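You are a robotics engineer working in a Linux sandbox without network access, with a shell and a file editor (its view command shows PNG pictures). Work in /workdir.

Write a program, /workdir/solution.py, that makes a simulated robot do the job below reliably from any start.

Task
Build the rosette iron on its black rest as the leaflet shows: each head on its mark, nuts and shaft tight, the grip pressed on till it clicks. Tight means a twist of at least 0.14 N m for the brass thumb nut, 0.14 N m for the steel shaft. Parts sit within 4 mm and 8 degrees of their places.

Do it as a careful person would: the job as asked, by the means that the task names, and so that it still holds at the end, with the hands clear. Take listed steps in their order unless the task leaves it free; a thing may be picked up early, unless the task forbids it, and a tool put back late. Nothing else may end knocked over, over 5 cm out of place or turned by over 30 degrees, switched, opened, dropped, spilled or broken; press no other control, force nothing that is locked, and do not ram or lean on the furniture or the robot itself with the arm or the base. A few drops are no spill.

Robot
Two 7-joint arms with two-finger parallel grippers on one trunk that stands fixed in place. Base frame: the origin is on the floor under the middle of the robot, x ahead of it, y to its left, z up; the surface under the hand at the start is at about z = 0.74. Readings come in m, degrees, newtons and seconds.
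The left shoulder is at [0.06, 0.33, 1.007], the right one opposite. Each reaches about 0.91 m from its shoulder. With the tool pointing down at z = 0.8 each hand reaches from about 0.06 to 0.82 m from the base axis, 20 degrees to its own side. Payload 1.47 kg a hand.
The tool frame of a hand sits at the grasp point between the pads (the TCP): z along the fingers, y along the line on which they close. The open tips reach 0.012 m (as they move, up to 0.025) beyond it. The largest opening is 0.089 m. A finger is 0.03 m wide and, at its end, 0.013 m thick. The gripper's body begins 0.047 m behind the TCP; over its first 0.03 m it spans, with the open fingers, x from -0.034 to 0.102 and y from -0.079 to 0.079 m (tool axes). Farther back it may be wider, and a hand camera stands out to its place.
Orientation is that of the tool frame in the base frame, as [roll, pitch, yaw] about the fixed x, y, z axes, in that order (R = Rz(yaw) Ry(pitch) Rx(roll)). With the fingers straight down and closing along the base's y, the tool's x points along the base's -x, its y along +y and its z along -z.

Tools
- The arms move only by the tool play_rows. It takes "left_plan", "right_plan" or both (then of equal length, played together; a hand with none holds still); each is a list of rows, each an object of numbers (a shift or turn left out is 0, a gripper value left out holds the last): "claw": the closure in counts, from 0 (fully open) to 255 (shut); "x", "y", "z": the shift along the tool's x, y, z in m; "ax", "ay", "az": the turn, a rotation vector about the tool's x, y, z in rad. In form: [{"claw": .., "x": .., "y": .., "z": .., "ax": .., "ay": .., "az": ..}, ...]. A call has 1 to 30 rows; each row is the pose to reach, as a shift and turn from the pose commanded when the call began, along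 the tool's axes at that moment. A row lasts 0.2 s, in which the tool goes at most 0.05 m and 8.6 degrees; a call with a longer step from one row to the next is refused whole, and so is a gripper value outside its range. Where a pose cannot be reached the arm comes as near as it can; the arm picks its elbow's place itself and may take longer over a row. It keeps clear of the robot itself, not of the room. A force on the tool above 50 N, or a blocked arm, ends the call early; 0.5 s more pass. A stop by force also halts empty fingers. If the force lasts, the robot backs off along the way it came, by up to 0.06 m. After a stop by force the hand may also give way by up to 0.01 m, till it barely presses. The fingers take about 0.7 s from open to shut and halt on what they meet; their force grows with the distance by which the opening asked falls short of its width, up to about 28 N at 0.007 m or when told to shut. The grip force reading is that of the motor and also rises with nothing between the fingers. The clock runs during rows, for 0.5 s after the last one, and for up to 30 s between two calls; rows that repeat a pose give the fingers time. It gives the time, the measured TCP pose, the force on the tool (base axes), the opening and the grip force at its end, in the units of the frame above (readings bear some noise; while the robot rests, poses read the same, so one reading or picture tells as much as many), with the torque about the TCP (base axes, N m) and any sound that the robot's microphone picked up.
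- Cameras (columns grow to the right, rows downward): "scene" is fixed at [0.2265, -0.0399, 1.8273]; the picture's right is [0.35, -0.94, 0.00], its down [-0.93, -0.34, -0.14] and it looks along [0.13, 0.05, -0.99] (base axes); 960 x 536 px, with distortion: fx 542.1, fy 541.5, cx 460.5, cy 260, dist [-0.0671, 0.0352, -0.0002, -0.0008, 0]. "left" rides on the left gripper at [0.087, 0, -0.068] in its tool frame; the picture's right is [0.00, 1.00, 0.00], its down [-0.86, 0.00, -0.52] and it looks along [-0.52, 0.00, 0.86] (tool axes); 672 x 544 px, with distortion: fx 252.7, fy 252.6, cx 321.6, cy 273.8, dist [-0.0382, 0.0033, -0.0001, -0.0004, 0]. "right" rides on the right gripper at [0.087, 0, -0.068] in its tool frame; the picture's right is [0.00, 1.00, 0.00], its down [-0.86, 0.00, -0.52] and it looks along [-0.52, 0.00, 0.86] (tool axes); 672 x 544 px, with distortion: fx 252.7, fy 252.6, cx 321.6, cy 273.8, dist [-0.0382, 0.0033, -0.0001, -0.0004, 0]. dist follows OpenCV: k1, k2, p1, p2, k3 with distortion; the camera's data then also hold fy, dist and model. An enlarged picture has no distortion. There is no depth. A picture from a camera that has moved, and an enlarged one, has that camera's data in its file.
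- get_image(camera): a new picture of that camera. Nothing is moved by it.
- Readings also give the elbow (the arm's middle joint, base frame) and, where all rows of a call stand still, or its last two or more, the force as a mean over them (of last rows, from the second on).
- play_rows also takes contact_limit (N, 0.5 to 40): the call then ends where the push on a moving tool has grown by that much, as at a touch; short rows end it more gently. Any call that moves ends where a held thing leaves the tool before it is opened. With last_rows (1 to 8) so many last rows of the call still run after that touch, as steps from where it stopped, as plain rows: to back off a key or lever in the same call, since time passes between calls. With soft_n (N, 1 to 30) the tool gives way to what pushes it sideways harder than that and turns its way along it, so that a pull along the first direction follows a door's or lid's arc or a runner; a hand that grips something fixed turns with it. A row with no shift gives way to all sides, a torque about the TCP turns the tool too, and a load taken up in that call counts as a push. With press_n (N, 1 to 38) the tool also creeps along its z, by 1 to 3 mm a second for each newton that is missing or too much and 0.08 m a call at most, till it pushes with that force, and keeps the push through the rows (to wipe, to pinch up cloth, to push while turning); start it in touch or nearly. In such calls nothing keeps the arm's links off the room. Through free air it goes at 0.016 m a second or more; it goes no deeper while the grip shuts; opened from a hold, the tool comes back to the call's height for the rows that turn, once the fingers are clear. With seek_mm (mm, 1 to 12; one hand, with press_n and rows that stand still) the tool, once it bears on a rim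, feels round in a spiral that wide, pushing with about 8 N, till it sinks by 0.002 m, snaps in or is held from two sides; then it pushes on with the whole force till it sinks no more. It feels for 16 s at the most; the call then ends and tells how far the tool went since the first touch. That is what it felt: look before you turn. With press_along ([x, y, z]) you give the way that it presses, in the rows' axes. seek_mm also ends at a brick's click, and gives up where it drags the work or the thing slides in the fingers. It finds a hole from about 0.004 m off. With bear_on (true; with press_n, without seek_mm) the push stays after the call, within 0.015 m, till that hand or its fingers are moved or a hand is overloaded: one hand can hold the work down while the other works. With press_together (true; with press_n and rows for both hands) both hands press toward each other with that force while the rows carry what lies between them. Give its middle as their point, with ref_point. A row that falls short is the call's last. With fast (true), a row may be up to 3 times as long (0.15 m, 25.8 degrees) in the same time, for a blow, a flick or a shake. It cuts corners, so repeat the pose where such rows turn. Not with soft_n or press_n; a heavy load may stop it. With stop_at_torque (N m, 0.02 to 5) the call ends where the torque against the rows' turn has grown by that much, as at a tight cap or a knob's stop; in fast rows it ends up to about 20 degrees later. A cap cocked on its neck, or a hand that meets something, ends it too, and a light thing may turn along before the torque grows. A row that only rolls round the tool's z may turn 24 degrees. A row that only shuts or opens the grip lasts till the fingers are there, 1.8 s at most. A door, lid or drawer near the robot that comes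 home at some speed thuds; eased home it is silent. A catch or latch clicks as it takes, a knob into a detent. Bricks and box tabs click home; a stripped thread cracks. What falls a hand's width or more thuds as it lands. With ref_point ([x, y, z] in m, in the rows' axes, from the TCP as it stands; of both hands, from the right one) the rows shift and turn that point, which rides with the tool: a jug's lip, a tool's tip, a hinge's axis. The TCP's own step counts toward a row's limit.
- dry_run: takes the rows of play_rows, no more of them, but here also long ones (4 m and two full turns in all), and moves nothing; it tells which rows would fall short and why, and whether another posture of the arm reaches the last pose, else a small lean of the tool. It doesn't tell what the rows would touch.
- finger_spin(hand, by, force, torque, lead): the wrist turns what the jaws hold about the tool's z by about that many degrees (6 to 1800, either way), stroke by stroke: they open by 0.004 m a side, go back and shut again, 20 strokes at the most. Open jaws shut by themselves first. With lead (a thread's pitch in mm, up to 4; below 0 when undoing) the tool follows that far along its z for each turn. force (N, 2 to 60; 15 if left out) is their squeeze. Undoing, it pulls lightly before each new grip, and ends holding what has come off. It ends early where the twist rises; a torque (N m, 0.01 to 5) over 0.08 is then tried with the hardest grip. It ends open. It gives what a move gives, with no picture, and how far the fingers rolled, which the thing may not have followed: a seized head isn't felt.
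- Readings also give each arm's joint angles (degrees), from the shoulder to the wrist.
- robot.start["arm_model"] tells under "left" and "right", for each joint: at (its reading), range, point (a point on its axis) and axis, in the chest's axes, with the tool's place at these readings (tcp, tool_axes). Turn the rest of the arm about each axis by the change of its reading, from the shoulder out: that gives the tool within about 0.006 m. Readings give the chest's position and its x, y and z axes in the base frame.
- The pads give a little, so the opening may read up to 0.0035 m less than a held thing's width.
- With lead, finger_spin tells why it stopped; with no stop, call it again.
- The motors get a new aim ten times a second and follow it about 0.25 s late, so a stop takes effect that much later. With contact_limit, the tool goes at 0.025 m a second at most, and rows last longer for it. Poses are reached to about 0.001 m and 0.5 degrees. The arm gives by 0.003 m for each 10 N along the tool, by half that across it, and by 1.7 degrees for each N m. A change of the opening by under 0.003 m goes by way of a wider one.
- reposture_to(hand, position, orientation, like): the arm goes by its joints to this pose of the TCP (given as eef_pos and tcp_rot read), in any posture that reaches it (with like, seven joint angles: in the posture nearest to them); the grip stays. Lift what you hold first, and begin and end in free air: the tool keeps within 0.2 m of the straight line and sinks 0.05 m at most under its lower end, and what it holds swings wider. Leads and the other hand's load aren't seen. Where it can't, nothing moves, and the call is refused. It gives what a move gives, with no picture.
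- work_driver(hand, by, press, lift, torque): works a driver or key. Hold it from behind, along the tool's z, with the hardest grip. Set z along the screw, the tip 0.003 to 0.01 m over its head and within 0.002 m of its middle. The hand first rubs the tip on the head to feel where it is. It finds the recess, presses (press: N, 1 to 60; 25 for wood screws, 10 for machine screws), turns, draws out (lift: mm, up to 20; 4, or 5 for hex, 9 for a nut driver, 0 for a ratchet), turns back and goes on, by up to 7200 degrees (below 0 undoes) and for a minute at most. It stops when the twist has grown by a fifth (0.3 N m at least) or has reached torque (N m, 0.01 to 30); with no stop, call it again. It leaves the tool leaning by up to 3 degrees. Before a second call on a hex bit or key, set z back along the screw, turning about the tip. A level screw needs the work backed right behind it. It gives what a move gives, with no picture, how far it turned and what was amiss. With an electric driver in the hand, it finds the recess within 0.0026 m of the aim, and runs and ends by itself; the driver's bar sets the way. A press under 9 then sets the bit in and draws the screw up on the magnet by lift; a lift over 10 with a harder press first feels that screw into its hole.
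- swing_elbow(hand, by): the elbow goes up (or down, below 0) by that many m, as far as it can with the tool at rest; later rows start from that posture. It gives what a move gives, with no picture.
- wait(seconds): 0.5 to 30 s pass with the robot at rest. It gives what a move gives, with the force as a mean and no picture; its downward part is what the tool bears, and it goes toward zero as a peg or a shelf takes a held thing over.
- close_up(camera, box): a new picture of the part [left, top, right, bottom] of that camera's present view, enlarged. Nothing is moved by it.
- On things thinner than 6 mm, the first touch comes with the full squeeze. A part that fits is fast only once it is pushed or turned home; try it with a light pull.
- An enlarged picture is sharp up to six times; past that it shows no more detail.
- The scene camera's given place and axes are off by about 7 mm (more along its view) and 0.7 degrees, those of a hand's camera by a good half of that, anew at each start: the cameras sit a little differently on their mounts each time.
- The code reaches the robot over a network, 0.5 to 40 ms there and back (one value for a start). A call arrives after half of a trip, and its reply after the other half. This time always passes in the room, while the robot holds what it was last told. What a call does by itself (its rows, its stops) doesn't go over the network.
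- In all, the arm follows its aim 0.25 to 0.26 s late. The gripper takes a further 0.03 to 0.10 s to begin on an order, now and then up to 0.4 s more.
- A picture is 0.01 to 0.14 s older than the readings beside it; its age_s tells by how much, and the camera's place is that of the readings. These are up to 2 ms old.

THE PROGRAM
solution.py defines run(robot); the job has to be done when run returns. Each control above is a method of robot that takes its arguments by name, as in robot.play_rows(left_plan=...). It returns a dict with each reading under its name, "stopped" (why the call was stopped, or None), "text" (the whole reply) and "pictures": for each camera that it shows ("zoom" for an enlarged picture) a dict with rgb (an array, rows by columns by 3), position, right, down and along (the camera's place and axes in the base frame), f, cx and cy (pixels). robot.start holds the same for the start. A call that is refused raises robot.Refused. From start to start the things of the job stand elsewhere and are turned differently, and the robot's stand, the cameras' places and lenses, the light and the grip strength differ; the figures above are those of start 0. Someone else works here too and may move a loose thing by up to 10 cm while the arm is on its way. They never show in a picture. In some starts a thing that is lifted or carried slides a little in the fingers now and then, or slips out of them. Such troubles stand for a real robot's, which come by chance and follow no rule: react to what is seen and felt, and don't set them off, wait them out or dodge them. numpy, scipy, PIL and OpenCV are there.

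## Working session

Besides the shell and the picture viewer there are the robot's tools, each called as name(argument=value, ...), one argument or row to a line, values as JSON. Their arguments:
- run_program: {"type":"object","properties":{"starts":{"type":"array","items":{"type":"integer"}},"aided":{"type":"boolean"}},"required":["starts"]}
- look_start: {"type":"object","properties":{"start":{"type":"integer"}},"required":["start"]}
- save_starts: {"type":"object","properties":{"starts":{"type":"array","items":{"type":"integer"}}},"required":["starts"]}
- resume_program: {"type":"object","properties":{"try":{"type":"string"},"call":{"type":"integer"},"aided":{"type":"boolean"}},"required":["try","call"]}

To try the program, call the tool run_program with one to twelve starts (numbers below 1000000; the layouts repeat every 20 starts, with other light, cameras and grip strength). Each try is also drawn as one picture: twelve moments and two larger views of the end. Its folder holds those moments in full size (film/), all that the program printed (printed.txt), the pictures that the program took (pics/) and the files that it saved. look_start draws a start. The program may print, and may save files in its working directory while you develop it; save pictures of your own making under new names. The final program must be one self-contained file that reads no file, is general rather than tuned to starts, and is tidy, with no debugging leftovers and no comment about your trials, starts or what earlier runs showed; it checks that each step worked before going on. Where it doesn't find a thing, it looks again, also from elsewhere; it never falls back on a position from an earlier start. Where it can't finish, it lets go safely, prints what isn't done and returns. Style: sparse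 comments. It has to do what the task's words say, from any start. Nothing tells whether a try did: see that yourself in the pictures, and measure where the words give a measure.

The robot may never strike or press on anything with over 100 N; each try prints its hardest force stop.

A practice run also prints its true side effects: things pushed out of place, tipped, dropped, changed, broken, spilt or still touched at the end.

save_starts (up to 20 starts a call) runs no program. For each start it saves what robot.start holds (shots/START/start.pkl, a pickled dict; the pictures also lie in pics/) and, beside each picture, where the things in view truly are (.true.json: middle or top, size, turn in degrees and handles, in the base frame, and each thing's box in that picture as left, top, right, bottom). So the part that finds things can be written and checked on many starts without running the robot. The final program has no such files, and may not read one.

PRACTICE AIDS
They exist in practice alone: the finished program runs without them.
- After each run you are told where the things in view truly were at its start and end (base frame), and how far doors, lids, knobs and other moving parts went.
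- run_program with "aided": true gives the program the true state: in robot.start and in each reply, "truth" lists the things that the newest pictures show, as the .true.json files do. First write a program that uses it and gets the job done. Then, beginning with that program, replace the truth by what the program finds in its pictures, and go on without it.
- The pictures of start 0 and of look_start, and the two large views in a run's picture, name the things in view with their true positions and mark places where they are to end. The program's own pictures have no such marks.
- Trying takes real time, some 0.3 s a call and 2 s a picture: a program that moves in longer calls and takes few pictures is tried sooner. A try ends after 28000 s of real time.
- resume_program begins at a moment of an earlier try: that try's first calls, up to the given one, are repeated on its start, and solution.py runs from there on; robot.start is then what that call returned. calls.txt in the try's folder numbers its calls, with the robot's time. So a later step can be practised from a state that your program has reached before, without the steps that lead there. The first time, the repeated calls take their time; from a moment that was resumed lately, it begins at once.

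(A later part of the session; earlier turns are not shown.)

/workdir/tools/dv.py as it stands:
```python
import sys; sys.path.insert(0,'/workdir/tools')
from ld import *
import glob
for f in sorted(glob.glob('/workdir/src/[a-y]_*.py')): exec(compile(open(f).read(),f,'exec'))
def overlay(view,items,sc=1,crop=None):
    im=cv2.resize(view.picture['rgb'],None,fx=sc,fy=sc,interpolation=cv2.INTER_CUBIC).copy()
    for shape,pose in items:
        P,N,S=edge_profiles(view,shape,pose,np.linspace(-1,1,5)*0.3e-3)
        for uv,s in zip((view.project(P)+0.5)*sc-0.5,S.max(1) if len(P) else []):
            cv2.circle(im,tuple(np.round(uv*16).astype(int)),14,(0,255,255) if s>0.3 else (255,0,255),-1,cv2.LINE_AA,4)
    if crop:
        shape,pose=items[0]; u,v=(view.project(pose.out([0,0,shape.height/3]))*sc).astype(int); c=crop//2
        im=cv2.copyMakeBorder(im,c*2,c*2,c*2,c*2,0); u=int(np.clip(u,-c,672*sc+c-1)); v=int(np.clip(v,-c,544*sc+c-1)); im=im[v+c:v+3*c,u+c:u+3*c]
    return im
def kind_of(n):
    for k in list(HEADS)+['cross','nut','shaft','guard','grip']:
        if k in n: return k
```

```bash
cd /workdir && cat src/f_cell.py src/b_vision.py
```

```text
# ---------------------------------------------------------------- looking round

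# how many, least match; in mm: height of the pinch, reach of the tips beyond it, opening before, width;
# tilts in degrees: up to which it drops onto its foot, at which it lies, from which it overturns, others after a fall
Part = namedtuple('Part', 'count least pinch depth opening width stands lies overturns falls')
PARTS = {'cross': Part(1, 0.35, 11, 4.7, 40, 20, 60, 150, 181, (15,)),
         **{kind: Part(1, 0.38, 32, 12, 36, 12, 33, 112, 181, (15,)) for kind in HEADS},
         'guard': Part(1, 0.36, 5, 3.3, 76, 56, 76, 90, 92, (20, 180, 160)),
         'grip': Part(1, 0.29, 58, 18, 48, 27, 5, 87, 181, (70, 105)),
         'shaft': Part(1, 0.32, 47, 9.3, 36, 13, 7, 95, 181, (78, 110)),
         'nut': Part(4, 0.26, 6, 4, 36, 21, 55, 90, 102, (25, 45, 135, 155, 180))}

# where along its axis a fallen part catches the eye, and how far from there it is sought, in mm
ANCHORS = {**dict.fromkeys(HEADS, ([7], 22)), 'cross': ([15], 54), 'guard': ([5], 14), 'grip': ([42], 14),
           'shaft': (range(14, 90, 14), 8)}


class Cell:
    """The two arms, and what they have seen of the bench."""

    def __init__(self, robot):
        self.robot = robot
        self.arms = [Arm(robot, hand) for hand in ('left', 'right')]
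        self.bench = None

    def set_up(self):
        for arm in self.arms:
            arm.reposture(pointing_down([0.44, arm.pose.p[1] + 0.08 * arm.side, 1.04], 90 * arm.side))
        self.bench = Bench(self.spot_rest())
        for arm, away in zip(self.arms, (0.34, -0.48)):
            arm.home = pointing_down([0.42, self.bench.rest.p[1] + away, 1.04], 0)
            arm.wall = self.bench.high[1] - 5 * MM
        for arm in self.arms[::-1]:
            self.take_turn(arm)
            self.set_camera(arm)
            for place in self.beat(arm):
                self.take_stock(self.look_over(arm, place, 0.35, -80 * arm.side))
        self.bench.rest = self.arms[0].rest

    def spot_rest(self):
        for shift in (0, -0.06, 0.12):
            for arm in self.arms:
                arm.move(Pose(arm.aim.p + [shift, 0, 0], arm.aim.R))
                rest = find_rest(arm.look(arm.aim.out(lattice(np.eye(3), 300, 300, 0, step=0.3) + [-0.1, 0, 0.3])))
                if rest is not None:
                    return rest
        raise Trouble('the rest was not found')

    def set_camera(self, arm):
        rest, views = self.bench.rest, []
        yaw = arm.bearing(rest.p)
        corners = rest.out(lattice(np.eye(3), 80, 80, 0, step=0.08))
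        for swing, lean, ahead, aside, height in ((-80, 0, 0, 0, 0.13), (-40, 0, 0, 0.1, 0.2), (0, 0, -0.07, 0, 0.26),
                                                  (0, 22, -0.03, 0, 0.17), (40, 0, 0, -0.1, 0.2), (80, 0, 0, 0, 0.13)):
            tool = pointing_down(rest.p + height * UP, yaw - swing * arm.side, lean)
            tool = Pose(tool.out([ahead, -aside * arm.side, 0]), tool.R)
            while arm.spare_reach(tool) < 0.02:
                tool.p -= 0.01 * unit((tool.p - arm.shoulder) * [1, 1, 0])
            self.travel(arm, tool, gap=0.088)
            views.append(arm.look(corners))
        arm.mount, arm.rest, _ = calibrate(views)

    def beat(self, arm, shift=0.0):
        """Places from over which an arm sees its side of the bench."""
        return [self.bench.rest.p + [dx - 0.04 + shift, (dy + shift) * arm.side, 0]
                for dx, dy in ((0, 0.09), (0.2, 0.09), (0.2, 0.33), (0, 0.33))]

    def other(self, arm):
        return self.arms[arm is self.arms[0]]

    def park(self, arm):
        if not arm.parked:
            self.travel(arm, arm.home)

    def take_turn(self, arm):
        self.park(self.other(arm))

    def leeway(self, arm, points):
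        """How far these points keep to the arm's side of the other hand's home."""
        return (arm.side * (np.atleast_2d(points)[:, 1] - self.other(arm).home.p[1])).min()

    def free_arm(self, arm):
        """Gives an arm that could not go on more room, and brings it home by whatever way is open."""
        other = self.other(arm)
        if other.parked:
            with suppress(Trouble):
                other.move(Pose(other.home.p + [-0.04, 0.03 * other.side, 0.12], other.home.R))
        for way in (UP, -arm.aim.R[:, 2], unit(arm.home.p - arm.aim.p), UP):
            if arm.aim.p[2] < BENCH + 0.26:
                arm.touch(Pose(arm.aim.p + 0.08 * way, arm.aim.R), 6, 4 * MM)
                arm.take_aim_from_readings()
        try:
            self.park(arm)
        except Trouble:
            if arm.aim.p[2] < self.bench.headroom([arm.aim], arm.load) + 0.04:
                raise
            arm.reposture(arm.home)
        arm.balked = other.balked = False

    def lifted(self, arm, pose, z):
        pose = pose.raised(max(z - pose.p[2], 0))
        for _ in range(12):
            if arm.spare_reach(pose) < 0.008:
                pose.p -= 0.004 * unit((pose.p - arm.shoulder) * [1, 1, 0])
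        return pose

    def travel(self, arm, goal, gap=None, beyond=()):
        """Up, across and down; by the joints where the elbow would not follow, there or to the poses beyond."""
        poses = [arm.aim, *arm.path([goal])]
        z = self.bench.headroom(poses, arm.load)
        way = [self.lifted(arm, pose, z) for pose in (arm.aim, goal) if pose.p[2] < z - MM] + [goal]
        if arm.load and not any(self.bench.lacks(kind) for kind in set(PARTS) - {'nut', 'guard', arm.load.kind}):
            way = [self.lifted(arm, pose, 0) for pose in self.bench.skim(poses, arm.load)] + [goal]
        if not arm.follows(arm.path([*way, *beyond])):
            if arm.aim.p[2] < z + 0.04:
                arm.move(self.lifted(arm, arm.aim, z + 0.045), settle=0)
            arm.reposture(self.lifted(arm, goal, z + 0.045))
            way = [goal]
        arm.move(*way, gap=gap)

    def choose(self, arm, options, hull, without=None, make=lambda tool: tool):
        """The best of (cost, tool pose, or what make turns into one) that is in reach and has room."""
        crowding, best = self.bench.crowding(hull, without), (CLASH, None)
        for cost, option in sorted(options, key=lambda option: option[0]):
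            if cost >= best[0]:
                break
            tool = make(option)
            if (tool is not None and abs(arm.twist(tool)) < 155 and arm.spare_reach(tool) > 0.008
                    and self.leeway(arm, tool.out([[0, 0, 0], [0, 0, -0.3]])) > 0.2):
                cost += abs(arm.twist(tool)) / 100 + abs(arm.twist(tool) - arm.twist(arm.aim)) / 80 + crowding(tool)
                if cost < best[0] and arm.posture(tool) is not None:
                    best = cost, tool
        if best[1] is None:
            raise NoRoom(f'the {arm.hand} hand has no room or reach there')
        return best[1]

    def look_over(self, arm, place, distance, yaw):
        """A wide picture from above, with the hand near this yaw."""
        back = Pose(np.array([0.17 * distance, 0, -distance]) - arm.camera.p)
        options = []
        for swing, lean, share in product(range(-180, 180, 20), (0, 12, 24, -12), (0, 0.25, 0.5)):
            tool = pointing_down(place + share * (arm.home.p - place) * [1, 1, 0], yaw + swing, lean) * back
            cramped = max(0.3 - distances([tool.p], [arm.shoulder])[0, 0], 0)
            options.append((abs(swing) / 20 + abs(lean) / 3 + 100 * share + 80 * cramped, tool))
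        self.travel(arm, self.choose(arm, options, hand_hull(0.089, 0.02)))
        field = lattice(np.diag([0.8, 1, 1]), 100, 100, 0, step=0.1) * distance / 0.21
        return arm.look((arm.aim * back.inverse()).out(field))

    def take_stock(self, view, lost=None):
        """Brings the list of loose parts up to date with a picture; gives the odd places if lost stays lost."""
        bench = self.bench
        search = Search(view, bench)
        bench.note_ground(search)
        for thing in [t for t in bench.loose if view.sees(t.bounds(4 * MM)).all()]:
            spread = (2, 2, 0.01, 0.01, 0.01, 3) if thing.pose.tilt < 30 else (3, 3, 3, 4, 4, 4)
            thing.pose = fit([view], thing.shape, thing.pose, spread)[0]
            thing.score = search.belief(thing)
            if thing.score < 1:
                bench.loose.remove(thing)
        for kind in PARTS:
            if kind == 'nut':
                search.hide('brass', [t for t in bench.loose if t.kind == 'grip'] + list(bench.built.values()))
            if sum(thing.kind == kind for thing in bench.built.values()) < PARTS[kind].count:
                self.seek_standing(search, kind, False)
        if lost is None or not bench.lacks(lost):
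            return []
        search.ground |= search.on_rest
        self.seek_standing(search, lost, True)
        return self.seek_fallen(search, lost) if bench.lacks(lost) and lost != 'nut' else []

    def seek_standing(self, search, kind, on_rest):
        view, tries = search.view, PARTS[kind].count + 1 + 2 * (kind in Search.DISCS or on_rest)
        reach = {'nut': 4, 'shaft': 11}.get(kind, 7)
        for guess in search.guesses(kind, 12):
            place = view.on_plane(view.project(guess.p), self.bench.level(guess.p))
            rivals = self.rivals(Thing(kind, guess))
            if any(rival.kind == kind for rival in rivals):
                tries -= 1
            elif tries > 0 and self.bench.on_rest(place) == on_rest and not any(rival.score > 1.25 for rival in rivals):
                tries -= 1
                starts = scan([view], SHAPES[kind], [Pose(place, guess.R)], lattice(np.eye(3), reach, reach, 0), 2)
                spread = (6, 6, 0.5, 0.01, 0.01, 6) if kind == 'nut' else (6, 6, 3, 5, 5, 6)
                self.admit(search, Thing(kind, best_fit([view], SHAPES[kind], starts, spread, keep=1)[0]))

    def seek_fallen(self, search, kind):
        view, bench, part, shape = search.view, self.bench, PARTS[kind], SHAPES[kind]
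        known = bench.loose + list(bench.built.values())
        spots = search.patches(Search.DISCS[kind][0], known, 3) if kind in Search.DISCS else search.tangles(known, 4)
        anchors, reach = ANCHORS[kind]
        attitudes = shape.attitudes((0, part.lies, *part.falls), 12 if kind in HEADS else 8)
        found = []
        for place in spots:
            poses = [bench.lay(kind, Pose([*place, 0], R) * Pose(-z * MM * UP)) for R, z in product(attitudes, anchors)]
            poses = [pose for pose in poses if not (shape.period and view.edge_on(pose))]
            starts = scan([view], shape, poses, lattice(np.eye(3), reach, reach, 0, step=2 * MM), 8, 1.0)
            thing = Thing(kind, best_fit([view], shape, starts, (6, 6, 3, 8, 8, 8))[0])
            if not (shape.period and view.edge_on(thing.pose)) and not self.rivals(thing):
                found.append(thing)
        if found:
            self.admit(search, max(found, key=search.belief))
        return spots if bench.lacks(kind) else []

    def rivals(self, thing):
        return [other for other in self.bench.loose if other.covers(thing.middle, 4 * MM)]

    def admit(self, search, thing):
        thing.score, rivals = search.belief(thing), self.rivals(thing)
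        doubts = sum(other.kind == thing.kind and other.covers(thing.middle, 0.01) for other in self.bench.doubted)
        needed = max([1 + 0.3 * doubts] + [rival.score for rival in rivals])
        if thing.score > needed and search.view.sees(thing.bounds(0)).mean() > 0.9:
            self.bench.loose = [other for other in self.bench.loose if other not in rivals] + [thing]

    def look_for(self, arm, kind, places, yaw=None):
        """Looks over these places, and over whatever is odd there, till a part of this kind turns up."""
        yaw = split_turn(arm.aim.R)[0] if yaw is None else yaw
        known, seen = sum(thing.kind == kind for thing in self.bench.loose), np.zeros((0, 2))
        queue = [(np.array([*place[:2], BENCH]), 0.34) for place in places]
        while queue and self.bench.lacks(kind) and sum(thing.kind == kind for thing in self.bench.loose) <= known:
            place, distance = queue.pop(0)
            if distances(seen, [place]).min(initial=1) > (0.1 if distance > 0.3 else 0.03):
                seen = np.vstack([seen, place[:2]])
                with suppress(NoRoom):
                    odd = self.take_stock(self.look_over(arm, place, distance, yaw), kind)
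                    queue += [(np.r_[spot, BENCH], 0.24) for spot in odd[:2] if distance > 0.3]

    def candidates(self, kind):
        """The loose parts of this kind; it looks again if it knows of none."""
        for (shift, yaw), arm in product(((0.0, 80), (-0.05, -40), (0.07, 0)), self.arms[::1 if kind in HEADS else -1]):
            if not any(thing.kind == kind for thing in self.bench.loose):
                self.take_turn(arm)
                self.look_for(arm, kind, self.beat(arm, shift), yaw * arm.side)
        found = [thing for thing in self.bench.loose if thing.kind == kind]
        if not found:
            self.bench.doubted.clear()
            raise Lost(f'the {kind} was not found')
        return found


# ---------------------------------------------------------------- pictures

def finger_tip(gap):
    """How far the finger tips reach beyond the TCP at this opening."""
    return np.sqrt(0.05715 ** 2 - (gap / 2 - 0.0076) ** 2) - 0.03195


def inside_hand(points, gap, margin=0.0):
    """Which points, in the tool's axes, lie in the fingers, their links or the gripper's body."""
    x, y, z = np.abs(points[..., 0]) - margin, np.abs(points[..., 1]), points[..., 2] - margin
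    back = finger_tip(gap) - z
    outer = gap / 2 + margin + np.where(back < 0.014, 0.009, 0.016) + 1.2 * np.maximum(back - 0.036, 0)
    finger = (back > 0) & (x < 0.016 + 0.006 * (back > 0.036)) & (y > gap / 2 - margin) & (y < outer)
    return finger | ((z < -0.046) & (x < 0.04) & (y < 0.09))


class View:
    def __init__(self, picture, mount=np.zeros(6), gain=1.0, tool=None, gap=0.089):
        self.picture, self.tool, self.gap = picture, tool, gap
        self.f, self.centre = picture['f'], np.array([picture['cx'], picture['cy']])
        self.size = np.array(picture['rgb'].shape[1::-1])
        self.gain = gain
        self.cache = {}
        self.remount(mount)

    def remount(self, mount):
        self.eye = camera_pose(self.picture) * Pose(mount[:3], turn(mount[3:]))

    @property
    def rgb(self):
        return self.picture['rgb'] * np.float32(self.gain)

    def project(self, points):
        local = self.eye.into(points)
        return local[..., :2] / np.maximum(local[..., 2:], 1e-3) * self.f + self.centre

    def on_plane(self, pixels, z):
        pixels = np.asarray(pixels, float)
        rays = np.concatenate([(pixels - self.centre) / self.f, np.ones(pixels.shape[:-1] + (1,))], -1) @ self.eye.R.T
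        return self.eye.p + rays * ((z - self.eye.p[2]) / np.minimum(rays[..., 2:], -0.05))

    def edge_on(self, pose):
        return abs(unit(pose.into(self.eye.p))[2]) < 0.24

    def sees(self, points):
        pixels = self.project(points)
        seen = ((pixels > 3) & (pixels < self.size - 4)).all(-1)
        if self.tool is not None:
            local, eye = self.tool.into(points), self.tool.into(self.eye.p)
            for x in (0.016, 0.008, 0.0, -0.008, -0.016, 0.021, 0.039):
                share = ((x - eye[0]) / np.minimum(local[..., 0] - eye[0], -1e-6))[..., None]
                seen &= (share[..., 0] > 1) | ~inside_hand(eye + share * (local - eye), self.gap, 0.3 * MM)
        return seen

    def sample(self, image, points):
        pixels = self.project(points).astype(np.float32)
        return cv2.remap(image, pixels[..., 0], pixels[..., 1], cv2.INTER_LINEAR)

    def silhouettes(self, things):
        mask = np.zeros(self.size[::-1], np.uint8)
        for thing in things:
            pixels = np.clip(self.project(thing.pose.out(thing.shape.cloud[::3])), -3000, 3000)
            cv2.fillConvexPoly(mask, cv2.convexHull(np.int32(pixels)), 1)
        return cv2.dilate(mask, disc(11))

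    def edge_field(self):
        if 'edges' not in self.cache:
            self.cache['edges'] = edge_field(self.rgb, max(0.8, self.f / 1000))
        return self.cache['edges']


def camera_pose(picture):
    u, _, v = np.linalg.svd(np.c_[picture['right'], picture['down'], picture['along']])
    return Pose(picture['position'], u @ v)


def greyness(rgb):
    return rgb[..., 2] - 0.55 * np.maximum(rgb[..., 0], rgb[..., 1])


def edge_field(rgb, blur):
    """Per pixel: strength and doubled direction of the colour edge, and the way toward bare steel."""
    rgb = cv2.GaussianBlur(rgb, (0, 0), blur)
    gx, gy = (cv2.Sobel(rgb, cv2.CV_32F, k, 1 - k, scale=blur / 8) for k in (1, 0))
    xx, yy, xy = (cv2.transform(a * b, np.ones((1, 3))) for a, b in ((gx, gx), (gy, gy), (gx, gy)))
    power = xx + yy
    crest = power / (cv2.dilate(power, np.ones((3, 3)), iterations=int(round(blur + 0.3))) + 1e-3)
    scale = crest / (power + 30)
    grey = greyness(rgb)
    return np.dstack([(xx - yy) * scale, 2 * xy * scale] + [cv2.Sobel(grey, cv2.CV_32F, k, 1 - k) for k in (1, 0)])


def edge_profiles(view, shape, pose, offsets):
    """How edge-like the picture is at each offset across each visible edge point of the shape."""
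    points, normals, faces = shape.contour(pose.into(view.eye.p))
    points, normals = pose.out(points), normals @ pose.R.T
    seen = view.sees(points)
    points, normals, grey = points[seen], normals[seen], (faces[seen, None] > 0) & (pose.tilt < 45)
    if not len(points):
        return points, normals, np.zeros((0, len(offsets)))
    field = view.sample(view.edge_field(), points[:, None] + offsets[:, None] * normals[:, None])
    nx, ny = unit(normals @ view.eye.R[:, :2]).T[..., None]
    support = np.maximum(field[..., 0] * (nx * nx - ny * ny) + field[..., 1] * 2 * nx * ny, 0) ** 2
    wrong_way = field[..., 2] * nx + field[..., 3] * ny > 0
    return points, normals, support * (1 - 0.85 * grey * wrong_way)


def match(view, shape, pose):
    """The share of the shape's edges that the picture shows."""
    pixel = np.linalg.norm(pose.p - view.eye.p) / view.f
    support = edge_profiles(view, shape, pose, np.linspace(-1, 1, 5) * max(0.3 * MM, 0.6 * pixel))[2]
    return support.max(1).sum() / max(len(support), 40)


def fit(views, shape, guess, spread, axes=np.eye(3), start=None, blurs=(1.6, 1.0, 0.6, 0.35, 0.22)):
    """Pulls the shape onto the edges; spread is the doubt about guess, in mm and degrees along axes."""
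    frame = np.kron(np.eye(2), axes)
    prior = frame @ np.diag((np.array(spread) * np.repeat([MM, DEG], 3)) ** -2.0) @ frame.T
    pose = start or guess
    for blur in np.array(blurs) * MM:
        offsets = np.linspace(-3.5, 3.5, 29) * blur
        points, normals, support = map(np.vstack, zip(*(edge_profiles(v, shape, pose, offsets) for v in views)))
        slopes = np.c_[normals, np.cross(points - pose.p, normals)]
        drift = np.r_[pose.p - guess.p, turn_of(pose.R @ guess.R.T)]
        step = np.zeros(6)
        for _ in range(8):
            pull = support * np.exp(-0.5 * ((offsets - (slopes @ step)[:, None]) / blur) ** 2)
            total = pull.sum(1)
            weighted = slopes.T * (total / (total + 0.5) / (2 * blur) ** 2)
            target = pull @ offsets / np.maximum(total, 1e-9)
            step = np.linalg.solve(weighted @ slopes + prior, weighted @ target - prior @ drift)
        pose = Pose(pose.p + step[:3], turn(step[3:]) @ pose.R)
    scores = [match(view, shape, pose) for view in views]
    return pose, min(np.average(scores, weights=[view.f for view in views]), 1.5 * min(scores))


def best_fit(views, shape, starts, spread, axes=np.eye(3), keep=3):
    rough = [fit(views, shape, s, spread, axes, s, (1.2, 0.7, 0.45)) + (s,) for s in starts]
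    rough.sort(key=lambda r: -r[1])
    fine = [fit(views, shape, s, spread, axes, pose, (0.5, 0.35, 0.22, 0.22)) for pose, _, s in rough[:keep]]
    return max(fine, key=lambda r: r[1])


def lattice(axes, *reaches, step=MM):
    """Shifts along the columns of axes, each up to its reach in mm."""
    ticks = [np.arange(-round(r * MM / step), round(r * MM / step) + 1) * step for r in reaches]
    return np.stack(np.meshgrid(*ticks), -1).reshape(-1, 3) @ axes.T


def scan(views, shape, poses, shifts, count=3, blur=0.5):
    """The few shifted poses whose edges are best seen."""
    scores = np.zeros((len(poses), len(shifts)))
    for view in views:
        sigma = blur * MM * view.f / np.linalg.norm(poses[0].p - view.eye.p)
        field = cv2.GaussianBlur(view.edge_field()[..., :2], (0, 0), sigma)
        lens = np.array([[view.f, 0, view.centre[0]], [0, view.f, view.centre[1]], [0, 0, 1]]) @ view.eye.R.T
        moves = np.float32(lens @ shifts.T)[:, :, None]
        for row, pose in zip(scores, poses):
            points, normals, _ = shape.contour(pose.into(view.eye.p))
            points, normals = pose.out(points), normals @ pose.R.T
            seen = view.sees(points)
            if seen.any():
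                nx, ny = unit(normals[seen] @ view.eye.R[:, :2]).T
                u, v, w = moves + np.float32(lens @ (points[seen] - view.eye.p).T)[:, None]
                found = cv2.remap(field, u / w, v / w, cv2.INTER_NEAREST).reshape(len(shifts), -1)
                row += found @ np.float32(np.c_[nx * nx - ny * ny, 2 * nx * ny]).ravel() / max(seen.sum(), 40)
    picked = []
    for _ in range(count):
        i, j = np.unravel_index(scores.argmax(), scores.shape)
        picked.append(Pose(poses[i].p + shifts[j], poses[i].R))
        scores[i, np.linalg.norm(shifts - shifts[j], axis=1) < 4.4 * blur * MM] = -9
    return picked
```

```bash
cd /workdir && cat tools/lv.py tools/ja.py; cat /tmp/h.py; cat tools/tr.sh tools/ev.sh; ls runs | tail -30; df -h . | tail -1
```

```text
import sys; sys.path.insert(0,'/workdir/tools')
from dv import *
import pickle,glob
from PIL import Image
def views(run,tags=None,ns=None):
    r='/workdir/runs/'+run
    V=pickle.load(open(r+'/views.pkl','rb')); P=sorted(glob.glob(r+'/pics/*zoom.png'),key=lambda f:int(f.split('/')[-1].split('_')[0]))
    for v,f in zip(V,P):
        if (tags is None or v['tag'] in tags) and (ns is None or v['n'] in ns):
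            pic=dict(v['pic'],rgb=np.array(Image.open(f).convert('RGB')))
            w=View(pic,v['mount'],v['gain'],Pose(*v['tool']),v['gap']); w.d=v; w.file=f
            yield w
def save(ims,cols,name='/workdir/v/m.png',sc=1):
    H=max(i.shape[0] for i in ims);W=max(i.shape[1] for i in ims); rows=-(-len(ims)//cols)
    M=np.zeros((rows*H,cols*W,3),np.uint8)
    for k,im in enumerate(ims): M[k//cols*H:k//cols*H+im.shape[0],k%cols*W:k%cols*W+im.shape[1]]=im
    if sc!=1: M=cv2.resize(M,None,fx=sc,fy=sc,interpolation=cv2.INTER_AREA)
    Image.fromarray(M).save(name)
import sys,time; sys.path.insert(0,'/workdir/tools')
from lv import *
class R: pass
def job_at(run,n):
    s=int(run.split('start')[1]); r=R(); r.start=pickle.load(open(f'/workdir/shots/{s%20}/start.pkl','rb')); j=Job(r)
    V=pickle.load(open(f'/workdir/runs/{run}/views.pkl','rb')); V=[v for v in V if v['n']<=n]
    rest=Pose(*[v for v in V if v['rest']][-1]['rest']); j.bench=Bench(rest)
    for arm,away in zip(j.arms,(0.34,-0.48)):
        arm.home=pointing_down([0.42,rest.p[1]+away,1.04],0); arm.wall=j.bench.high[1]-5*MM; arm.aim=arm.home; arm.rest=rest
    for w in views(run,['look_over'],[v['n'] for v in V]): j.bench.note_ground(Search(w,j.bench))
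    v=V[-1]; j.last=v
    j.bench.loose=[Thing(k,Pose(p,R_),s) for k,p,R_,s in v['loose']]
    j.bench.built={k:Thing(a,Pose(p,R_)) for k,(a,p,R_) in v['built'].items()}
    for a in j.arms:
        if a.hand==v['hand']: a.aim=Pose(*v['tool'])
    return j
def hmap(j,name='/workdir/v/m.png'):
    H=j.bench.heights(); im=cv2.applyColorMap(np.uint8(np.clip(np.sqrt(np.maximum(H-BENCH,0)/0.15),0,1)*255),cv2.COLORMAP_JET)[...,::-1]
    im=np.ascontiguousarray(im.transpose(1,0,2)[::-1,::-1]); Image.fromarray(im).resize((im.shape[1]*3//2,im.shape[0]*3//2),0).save(name)
import sys,re,glob,numpy as np
np.set_printoptions(precision=1,suppress=True,linewidth=200)
from collections import defaultdict
E=defaultdict(list)
num=r'\[\s*([-\d.]+)\s+([-\d.]+)\s+([-\d.]+)\s*\]'
for f in sorted(glob.glob('/workdir/runs/0*/trace.txt')):
    run=f.split('/')[-2]
    if int(run[:3])<19: continue
    for l in open(f):
        m=re.match(r'\[(\d+) \d+\]\s+prior '+num+r' yaw \S+ tilt (\S+)',l)
        if m: pr=np.array([float(m[k]) for k in (2,3,4)]); pt=float(m[5])
        m=re.match(r'\[(\d+) \d+\]\s+hold (\w+) '+num+r' yaw \S+ tilt (\S+) score (\S+) ERR '+num,l)
        if m:
            p=np.array([float(m[k]) for k in (3,4,5)]); e=np.array([float(m[k]) for k in (8,9,10)])
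            if m[2]=='heart' or m[2]=='star': e[:2]=0
            E[m[2]].append(e)
            if np.hypot(*e[:2])>1.7 or abs(e[2])>1.7 or np.linalg.norm(p-pr)>2: print(run,m[1],m[2],'d',p-pr,'tilt',pt,m[6],'score',m[7],'err',e)
for k,e in E.items(): e=np.array(e); print(k,len(e),np.percentile(np.hypot(*e[:,:2].T),[50,90]),np.percentile(abs(e[:,2]),[50,90]))
#!/bin/bash
# tr.sh run from to [width]
awk -v a=$2 -v b=$3 '{n=substr($1,2)+0; if(n>=a&&n<=b)print}' /workdir/runs/$1/trace.txt | grep -v "  look \(left\|right\)" | sed 's/; the commanded pose is now the measured one//; s/play_rows//; s/contact_limit/cl/; s/stopped in row/stop/; s/(left hand)//; s/(right hand)//; s/   */ /g' | cut -c1-${4:-210}
#!/bin/bash
# ev.sh run from to : events only
/workdir/tools/tr.sh $1 $2 $3 400 | grep -v "^\[[0-9 ]*\] [lr] " | grep -v " prior \| stock \|insert at" | cut -c1-${4:-170}
022_start77
023_start63
024_start63
024_start68
024_start69
024_start70
024_start77
024_start80
025_start64
025_start72
026_start64
026_start72
027_start22
027_start26
027_start43
027_start59
027_start64
027_start73
027_start74
027_start77
027_start78
027_start79
028_start22
028_start26
028_start43
028_start63
028_start64
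028_start74
028_start77
028_start80
/dev/vda        252G  3.6G   78G   5% /
```

```bash
cd /workdir && cp -r src src_028 && timeout 100 python3 /tmp/h.py; cat tools/sub.py; tools/ev.sh 028_start74 140 200
```

```text
019_start25 526 grip d [0.1 0.  0.1] tilt 178.9 178.4 score 1.31 err [-1.6  0.8  1.1]
019_start46 337 nut d [2.1 0.1 1.1] tilt 180.0 179.3 score 1.64 err [-0.9  0.5  1.2]
019_start46 487 guard d [0.6 0.  0.3] tilt 18.1 18.0 score 1.46 err [-2.7  0.2 -0.6]
019_start47 231 nut d [0.6 0.  0.2] tilt 179.9 179.4 score 1.49 err [-0.2 -1.7 -0.1]
020_start22 315 star d [-20.2   0.3  16.5] tilt 102.0 123.8 score 1.18 err [ 0.   0.  -9.7]
020_start22 319 star d [-0.3  0.5  0. ] tilt 123.8 124.1 score 1.22 err [0.  0.  7.7]
020_start22 333 star d [-0.5  0.1  3.7] tilt 179.9 179.7 score 1.24 err [0.  0.  0.2]
020_start22 738 guard d [-0.4 -0.4  0. ] tilt 0.1 0.3 score 1.37 err [-1.5 -0.8 -1.9]
020_start43 547 nut d [-0.4  0.   0.1] tilt 6.1 5.1 score 1.87 err [ 0.9 -0.6 -1.8]
020_start43 995 nut d [0.7 0.  0.2] tilt 120.0 111.8 score 1.59 err [-1.6 -1.4 -1.7]
020_start43 997 nut d [0. 0. 0.] tilt 111.8 111.7 score 1.52 err [-1.6 -1.5 -1. ]
020_start43 1108 nut d [-0.4  0.  -0.8] tilt 108.1 100.6 score 1.80 err [-1.6  1.2 -1.2]
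020_start43 1110 nut d [0. 0. 0.] tilt 100.6 100.9 score 1.78 err [-1.1 -0.8 -2.2]
020_start43 1142 nut d [-0.9  0.1 -0.2] tilt 96.0 96.3 score 1.78 err [-0.8 -0.5 -2.1]
020_start64 79 flower d [0.4 1.2 5.5] tilt 179.8 179.8 score 1.36 err [-0.4  0.1 -0.5]
020_start64 100 wheel d [ 0.   0.4 13.6] tilt 180.0 179.5 score 1.61 err [-0.1 -0.1  0.1]
020_start65 88 flower d [2.2 0.5 0. ] tilt 179.9 179.8 score 1.25 err [-0.6 -0.1  0.4]
020_start65 528 grip d [ 1.3 -0.2  0.6] tilt 179.7 179.2 score 1.21 err [-0.5  1.   2.4]
020_start65 536 grip d [-0.1  0.3  0.2] tilt 179.2 178.8 score 1.17 err [0.1 1.  2.5]
021_start66 221 shaft d [1.8 0.1 8.9] tilt 108.3 116.2 score 1.32 err [-0.3 -0.  -0.3]
021_start66 275 nut d [-2.   0.1  0. ] tilt 126.2 106.6 score 1.50 err [-1.3 -0.1  0.4]
021_start66 305 nut d [ 6.1 -0.1 -4.1] tilt 180.0 170.5 score 1.23 err [ 3.4 -0.3  2.3]
021_start66 307 nut d [0.  0.1 0. ] tilt 170.5 170.5 score 1.28 err [ 4.1 -1.   1.5]
021_start66 367 nut d [ 0.3  0.1 -0.3] tilt 179.9 179.6 score 1.77 err [16.7 91.  59. ]
021_start66 380 nut d [0.6 0.  0.1] tilt 179.9 179.9 score 1.82 err [51.4 31.  50.7]
021_start66 392 nut d [ 0.   0.1 -0.5] tilt 180.0 179.8 score 1.73 err [ 75.5 109.6  59. ]
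021_start66 405 nut d [ 0.2 -0.1 -0.2] tilt 180.0 179.7 score 1.88 err [103.6   0.6  50.6]
021_start66 417 nut d [ 0.4  0.  -0.1] tilt 180.0 179.7 score 1.82 err [ 73.3 -15.7  48.2]
021_start66 429 nut d [ 0.1  0.  -0.4] tilt 179.9 179.8 score 1.76 err [-68.5 -20.8  49.2]
021_start66 651 nut d [ 0.1 -0.1 -0.4] tilt 180.0 179.6 score 1.55 err [-0.8 -0.1 -1.8]
021_start66 699 nut d [ 0.   0.  -0.3] tilt 179.9 179.6 score 1.57 err [-0.8 -0.3 -1.9]
021_start66 891 nut d [ 0.3  0.  -0.3] tilt 179.8 179.8 score 1.60 err [-0.6 -0.1 -1.9]
022_start63 56 flower d [ 0.7 -0.1  1.7] tilt 179.9 179.5 score 1.33 err [ 0.7 -1.9  0.4]
022_start63 129 cross d [0.7 0.3 2.4] tilt 179.9 178.3 score 1.37 err [-0.2 -0.1  1.2]
022_start71 572 guard d [-2.   0.1 -0.5] tilt 0.2 0.3 score 1.27 err [ 0.  -0.6 -2.2]
022_start71 591 guard d [-6.8  0.3  3.3] tilt 0.0 0.2 score 1.28 err [-5.4 -2.7 -5.7]
022_start75 406 guard d [ 0.5  0.5 -0.5] tilt 0.1 0.8 score 1.07 err [-0.8  0.9 -2.5]
022_start75 420 guard d [ 0.5  0.5 -0.4] tilt 0.1 0.7 score 1.19 err [ 0.1 -0.  -2.1]
022_start75 434 guard d [ 0.6  0.5 -0.5] tilt 0.2 0.7 score 1.14 err [-0.5 -0.  -2.4]
022_start75 448 guard d [ 0.3  0.5 -0.6] tilt 0.1 0.8 score 1.19 err [-0.6  0.2 -2.9]
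022_start75 462 guard d [ 0.8  0.5 -0.6] tilt 0.2 1.3 score 0.99 err [-0.4  0.4 -3. ]
022_start76 444 guard d [-0.4  0.4 -0.2] tilt 0.0 0.4 score 1.22 err [-0.3 -0.  -2.8]
022_start76 459 guard d [0.  0.4 0.1] tilt 0.1 0.5 score 1.14 err [-1.3 -0.8 -2.2]
022_start76 476 guard d [-0.5  0.4  0.2] tilt 0.1 0.2 score 1.25 err [-0.5 -1.  -2. ]
022_start76 490 guard d [-0.6  0.4  0.2] tilt 0.0 0.2 score 1.22 err [-0.2 -0.5 -2.9]
022_start77 572 guard d [2.2 0.1 0. ] tilt 36.2 36.3 score 1.51 err [-1.   0.3 -1.8]
022_start77 662 guard d [ 1.  -0.1  2.3] tilt 60.1 41.8 score 1.80 err [-0.8  0.9  0.5]
022_start77 682 guard d [-1.1  0.1  2.2] tilt 60.0 39.7 score 1.85 err [-0.2  1.7  0.1]
022_start77 684 guard d [0. 0. 0.] tilt 39.7 39.7 score 1.87 err [-0.8  2.3  0.6]
022_start77 691 guard d [0. 0. 0.] tilt 39.7 39.7 score 1.86 err [-0.2  2.   0.3]
022_start77 696 guard d [0. 0. 0.] tilt 39.7 39.8 score 1.86 err [-1.   1.8  0.7]
022_start77 701 guard d [0.1 0.  0. ] tilt 39.8 39.8 score 1.80 err [-1.1  2.2  1.1]
022_start77 744 guard d [-2.4 -0.1  1.4] tilt 60.0 42.5 score 1.77 err [-0.9  2.2  0. ]
022_start77 746 guard d [0. 0. 0.] tilt 42.5 42.3 score 1.81 err [-0.2  2.5  0.3]
024_start63 84 star d [ 0.   0.1 18.2] tilt 179.9 179.4 score 1.37 err [ 0.   0.  -0.5]
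024_start63 432 grip d [ 0.7 -0.1 10.8] tilt 179.8 177.1 score 1.32 err [-1.5  0.7  0.2]
024_start77 85 wheel d [0.5 0.2 0.4] tilt 179.8 179.9 score 1.37 err [-1.7  0.4 -0.1]
024_start77 249 nut d [0.6 0.1 0.4] tilt 180.0 179.1 score 1.43 err [-1.7 -0.6  0. ]
024_start80 349 nut d [2.1 0.  1. ] tilt 180.0 179.3 score 1.64 err [-1.   0.5  0.7]
025_start64 192 cross d [-2.7  0.1 -0.1] tilt 179.8 167.7 score 1.57 err [ 0.7 -0.1 -0.2]
025_start72 495 nut d [-0.6 -0.1 -0.5] tilt 54.1 54.5 score 1.95 err [ 0.9 -1.5 -0.6]
026_start64 350 nut d [ 0.8 -0.1  0.3] tilt 89.8 88.9 score 1.83 err [-0.4  2.  -0.1]
027_start26 128 heart d [-0.8 -0.1  4. ] tilt 179.9 179.4 score 1.27 err [0.  0.  1.1]
027_start26 145 cross d [-1.3  0.   4.7] tilt 180.0 179.7 score 1.41 err [ 0.1 -0.7 -0.1]
027_start26 423 shaft d [-0.3 -0.2  0. ] tilt 180.0 179.7 score 0.91 err [ 0.5 -0.2  1.9]
027_start59 368 shaft d [ 0.4 -0.4  0.2] tilt 179.8 179.7 score 0.96 err [ 1.4 -0.1  2.5]
027_start74 296 nut d [ 0.2  0.  -0.1] tilt 179.6 179.3 score 1.69 err [ 0.   2.2 21. ]
027_start74 368 nut d [0.9 0.  0.1] tilt 180.0 179.6 score 1.40 err [ -0.4 -81.9  49.6]
027_start77 82 flower d [-0.7  0.   2. ] tilt 179.8 179.2 score 1.21 err [-0.8 -1.5  0.8]
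027_start77 130 heart d [ 2.2 -0.1  0.2] tilt 179.8 179.5 score 1.17 err [0.  0.  0.1]
028_start26 501 grip d [-1.6 -0.1 -0.5] tilt 179.9 178.9 score 1.18 err [-1.1  1.8 -2.1]
028_start26 509 grip d [ 0.2  0.  -0.3] tilt 178.9 178.3 score 1.23 err [-1.2  2.1 -1.7]
028_start43 173 heart d [-0.8  0.2  9.9] tilt 179.9 178.4 score 1.37 err [0. 0. 0.]
028_start43 578 guard d [1. 0. 3.] tilt 179.9 179.0 score 1.50 err [-0.5  0.2 -0.2]
028_start63 103 heart d [1.1 0.  6.9] tilt 179.9 179.6 score 1.29 err [ 0.   0.  -0.5]
028_start64 259 nut d [-0.4  0.1  0.3] tilt 47.9 48.4 score 1.63 err [-0.7  1.6  0.3]
028_start64 528 nut d [1.2 0.1 0.6] tilt 42.1 41.9 score 1.55 err [ 1.7 -2.   0.8]
028_start74 90 wheel d [ 1.2 -0.1  5.3] tilt 179.8 178.9 score 1.32 err [-0.3 -0.7 -0.2]
028_start74 152 nut d [2.3 0.  1. ] tilt 179.9 179.1 score 1.30 err [ 1.  -0.7  0.9]
028_start74 160 nut d [1.2 0.  0.8] tilt 179.1 178.1 score 1.16 err [ 2.3 -0.   1.7]
028_start74 188 nut d [1.5 0.  1.2] tilt 178.1 177.1 score 1.18 err [ 3.5 -0.6  3.3]
028_start74 221 nut d [-0.6  0.1  0.6] tilt 177.1 176.0 score 1.59 err [ 2.6 -1.7  2.4]
028_start77 68 flower d [1.1 0.4 0. ] tilt 179.8 179.9 score 1.27 err [-1.8 -0.1 -0.6]
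028_start77 117 heart d [ 2.6 -0.1  0.9] tilt 179.8 179.4 score 1.09 err [ 0.   0.  -0.5]
028_start77 472 grip d [ 1.1 -0.1  0.3] tilt 179.8 179.1 score 1.12 err [-1.8 -0.   0.5]
028_start80 119 star d [-0.3 -0.1  3.6] tilt 179.9 179.7 score 1.38 err [ 0.   0.  -0.2]
028_start80 134 heart d [-0.2 -0.2  3.8] tilt 174.0 174.2 score 1.38 err [ 0.   0.  -0.4]
flower 54 [0.7 1.5] [0.3 0.7]
wheel 56 [0.7 1.2] [0.4 0.9]
star 52 [0. 0.] [0.5 0.8]
heart 51 [0. 0.] [0.3 0.7]
cross 51 [0.5 1. ] [0.3 0.8]
nut 303 [0.7 1.4] [0.5 1.5]
shaft 42 [0.8 1.2] [0.6 1.4]
guard 73 [0.8 2. ] [0.5 2.2]
grip 36 [0.8 1.7] [0.9 1.6]
def sub(f,a,b,n=1):
    f='/workdir/src/'+f
    s=open(f).read(); assert s.count(a)==n,(f,a,s.count(a)); open(f,'w').write(s.replace(a,b))
def between(f,a,b,new):
    f='/workdir/src/'+f
    s=open(f).read(); i=s.index(a); j=s.index(b,i) if b else len(s); open(f,'w').write(s[:i]+new+s[j:])
[140 236] inserted cross -0.1
[142 238] released cross [499.7 89.3 794.8] yaw 90.0 tilt 0.1 lean 0
[143 238] sits True cross [-1.1 -0.2 0.1] yaw 0.1 tilt 0.1 ERR [ 0.1 -0.3 0. ] tyaw -0.4 ttilt 0
[143 238] DONE cross cpu 39
[143 238] STEP place flower nut
[147 244] measure nut [382.8 2.8 740.3] yaw 21.3 tilt 0.0 score 0.41 ERR [-0.2 -0.2 0.3] tyaw 0.0 ttilt 0
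[150 254] picked left nut [-0. -0.1 27.1] yaw -29.9 tilt 179.9 lean 0
[152 257] hold nut [ 2.3 -0.1 28.1] yaw -29.9 tilt 179.1 score 1.30 ERR [ 1. -0.7 0.9] tyaw 0.0 ttilt 0
[152 257] locate flower True [539. 130.3 749. ] yaw 59.9 tilt 0.1 score 0.50 ERR [ 0.1 -0.8 0. ] tyaw 0.1 ttilt 0
[157 266] inserted nut 17.0
[160 268] hold nut [ 3.5 -0.1 28.9] yaw -29.9 tilt 178.1 score 1.16 ERR [ 2.3 -0. 1.7] tyaw 0.0 ttilt 1
[160 268] locate flower True [538.9 130.5 749.1] yaw 59.9 tilt 0.0 score 0.45 ERR [-0.1 -0.5 0.1] tyaw 0.1 ttilt 0
[185 298] inserted nut 20.5
[188 300] hold nut [ 5. -0.1 30.1] yaw -30.0 tilt 177.1 score 1.18 ERR [ 3.5 -0.6 3.3] tyaw -0.0 ttilt 2
[188 300] locate flower True [539.2 130.3 749.2] yaw 59.9 tilt 0.0 score 0.45 ERR [ 0.2 -0.7 0.2] tyaw 0.1 ttilt 0
```

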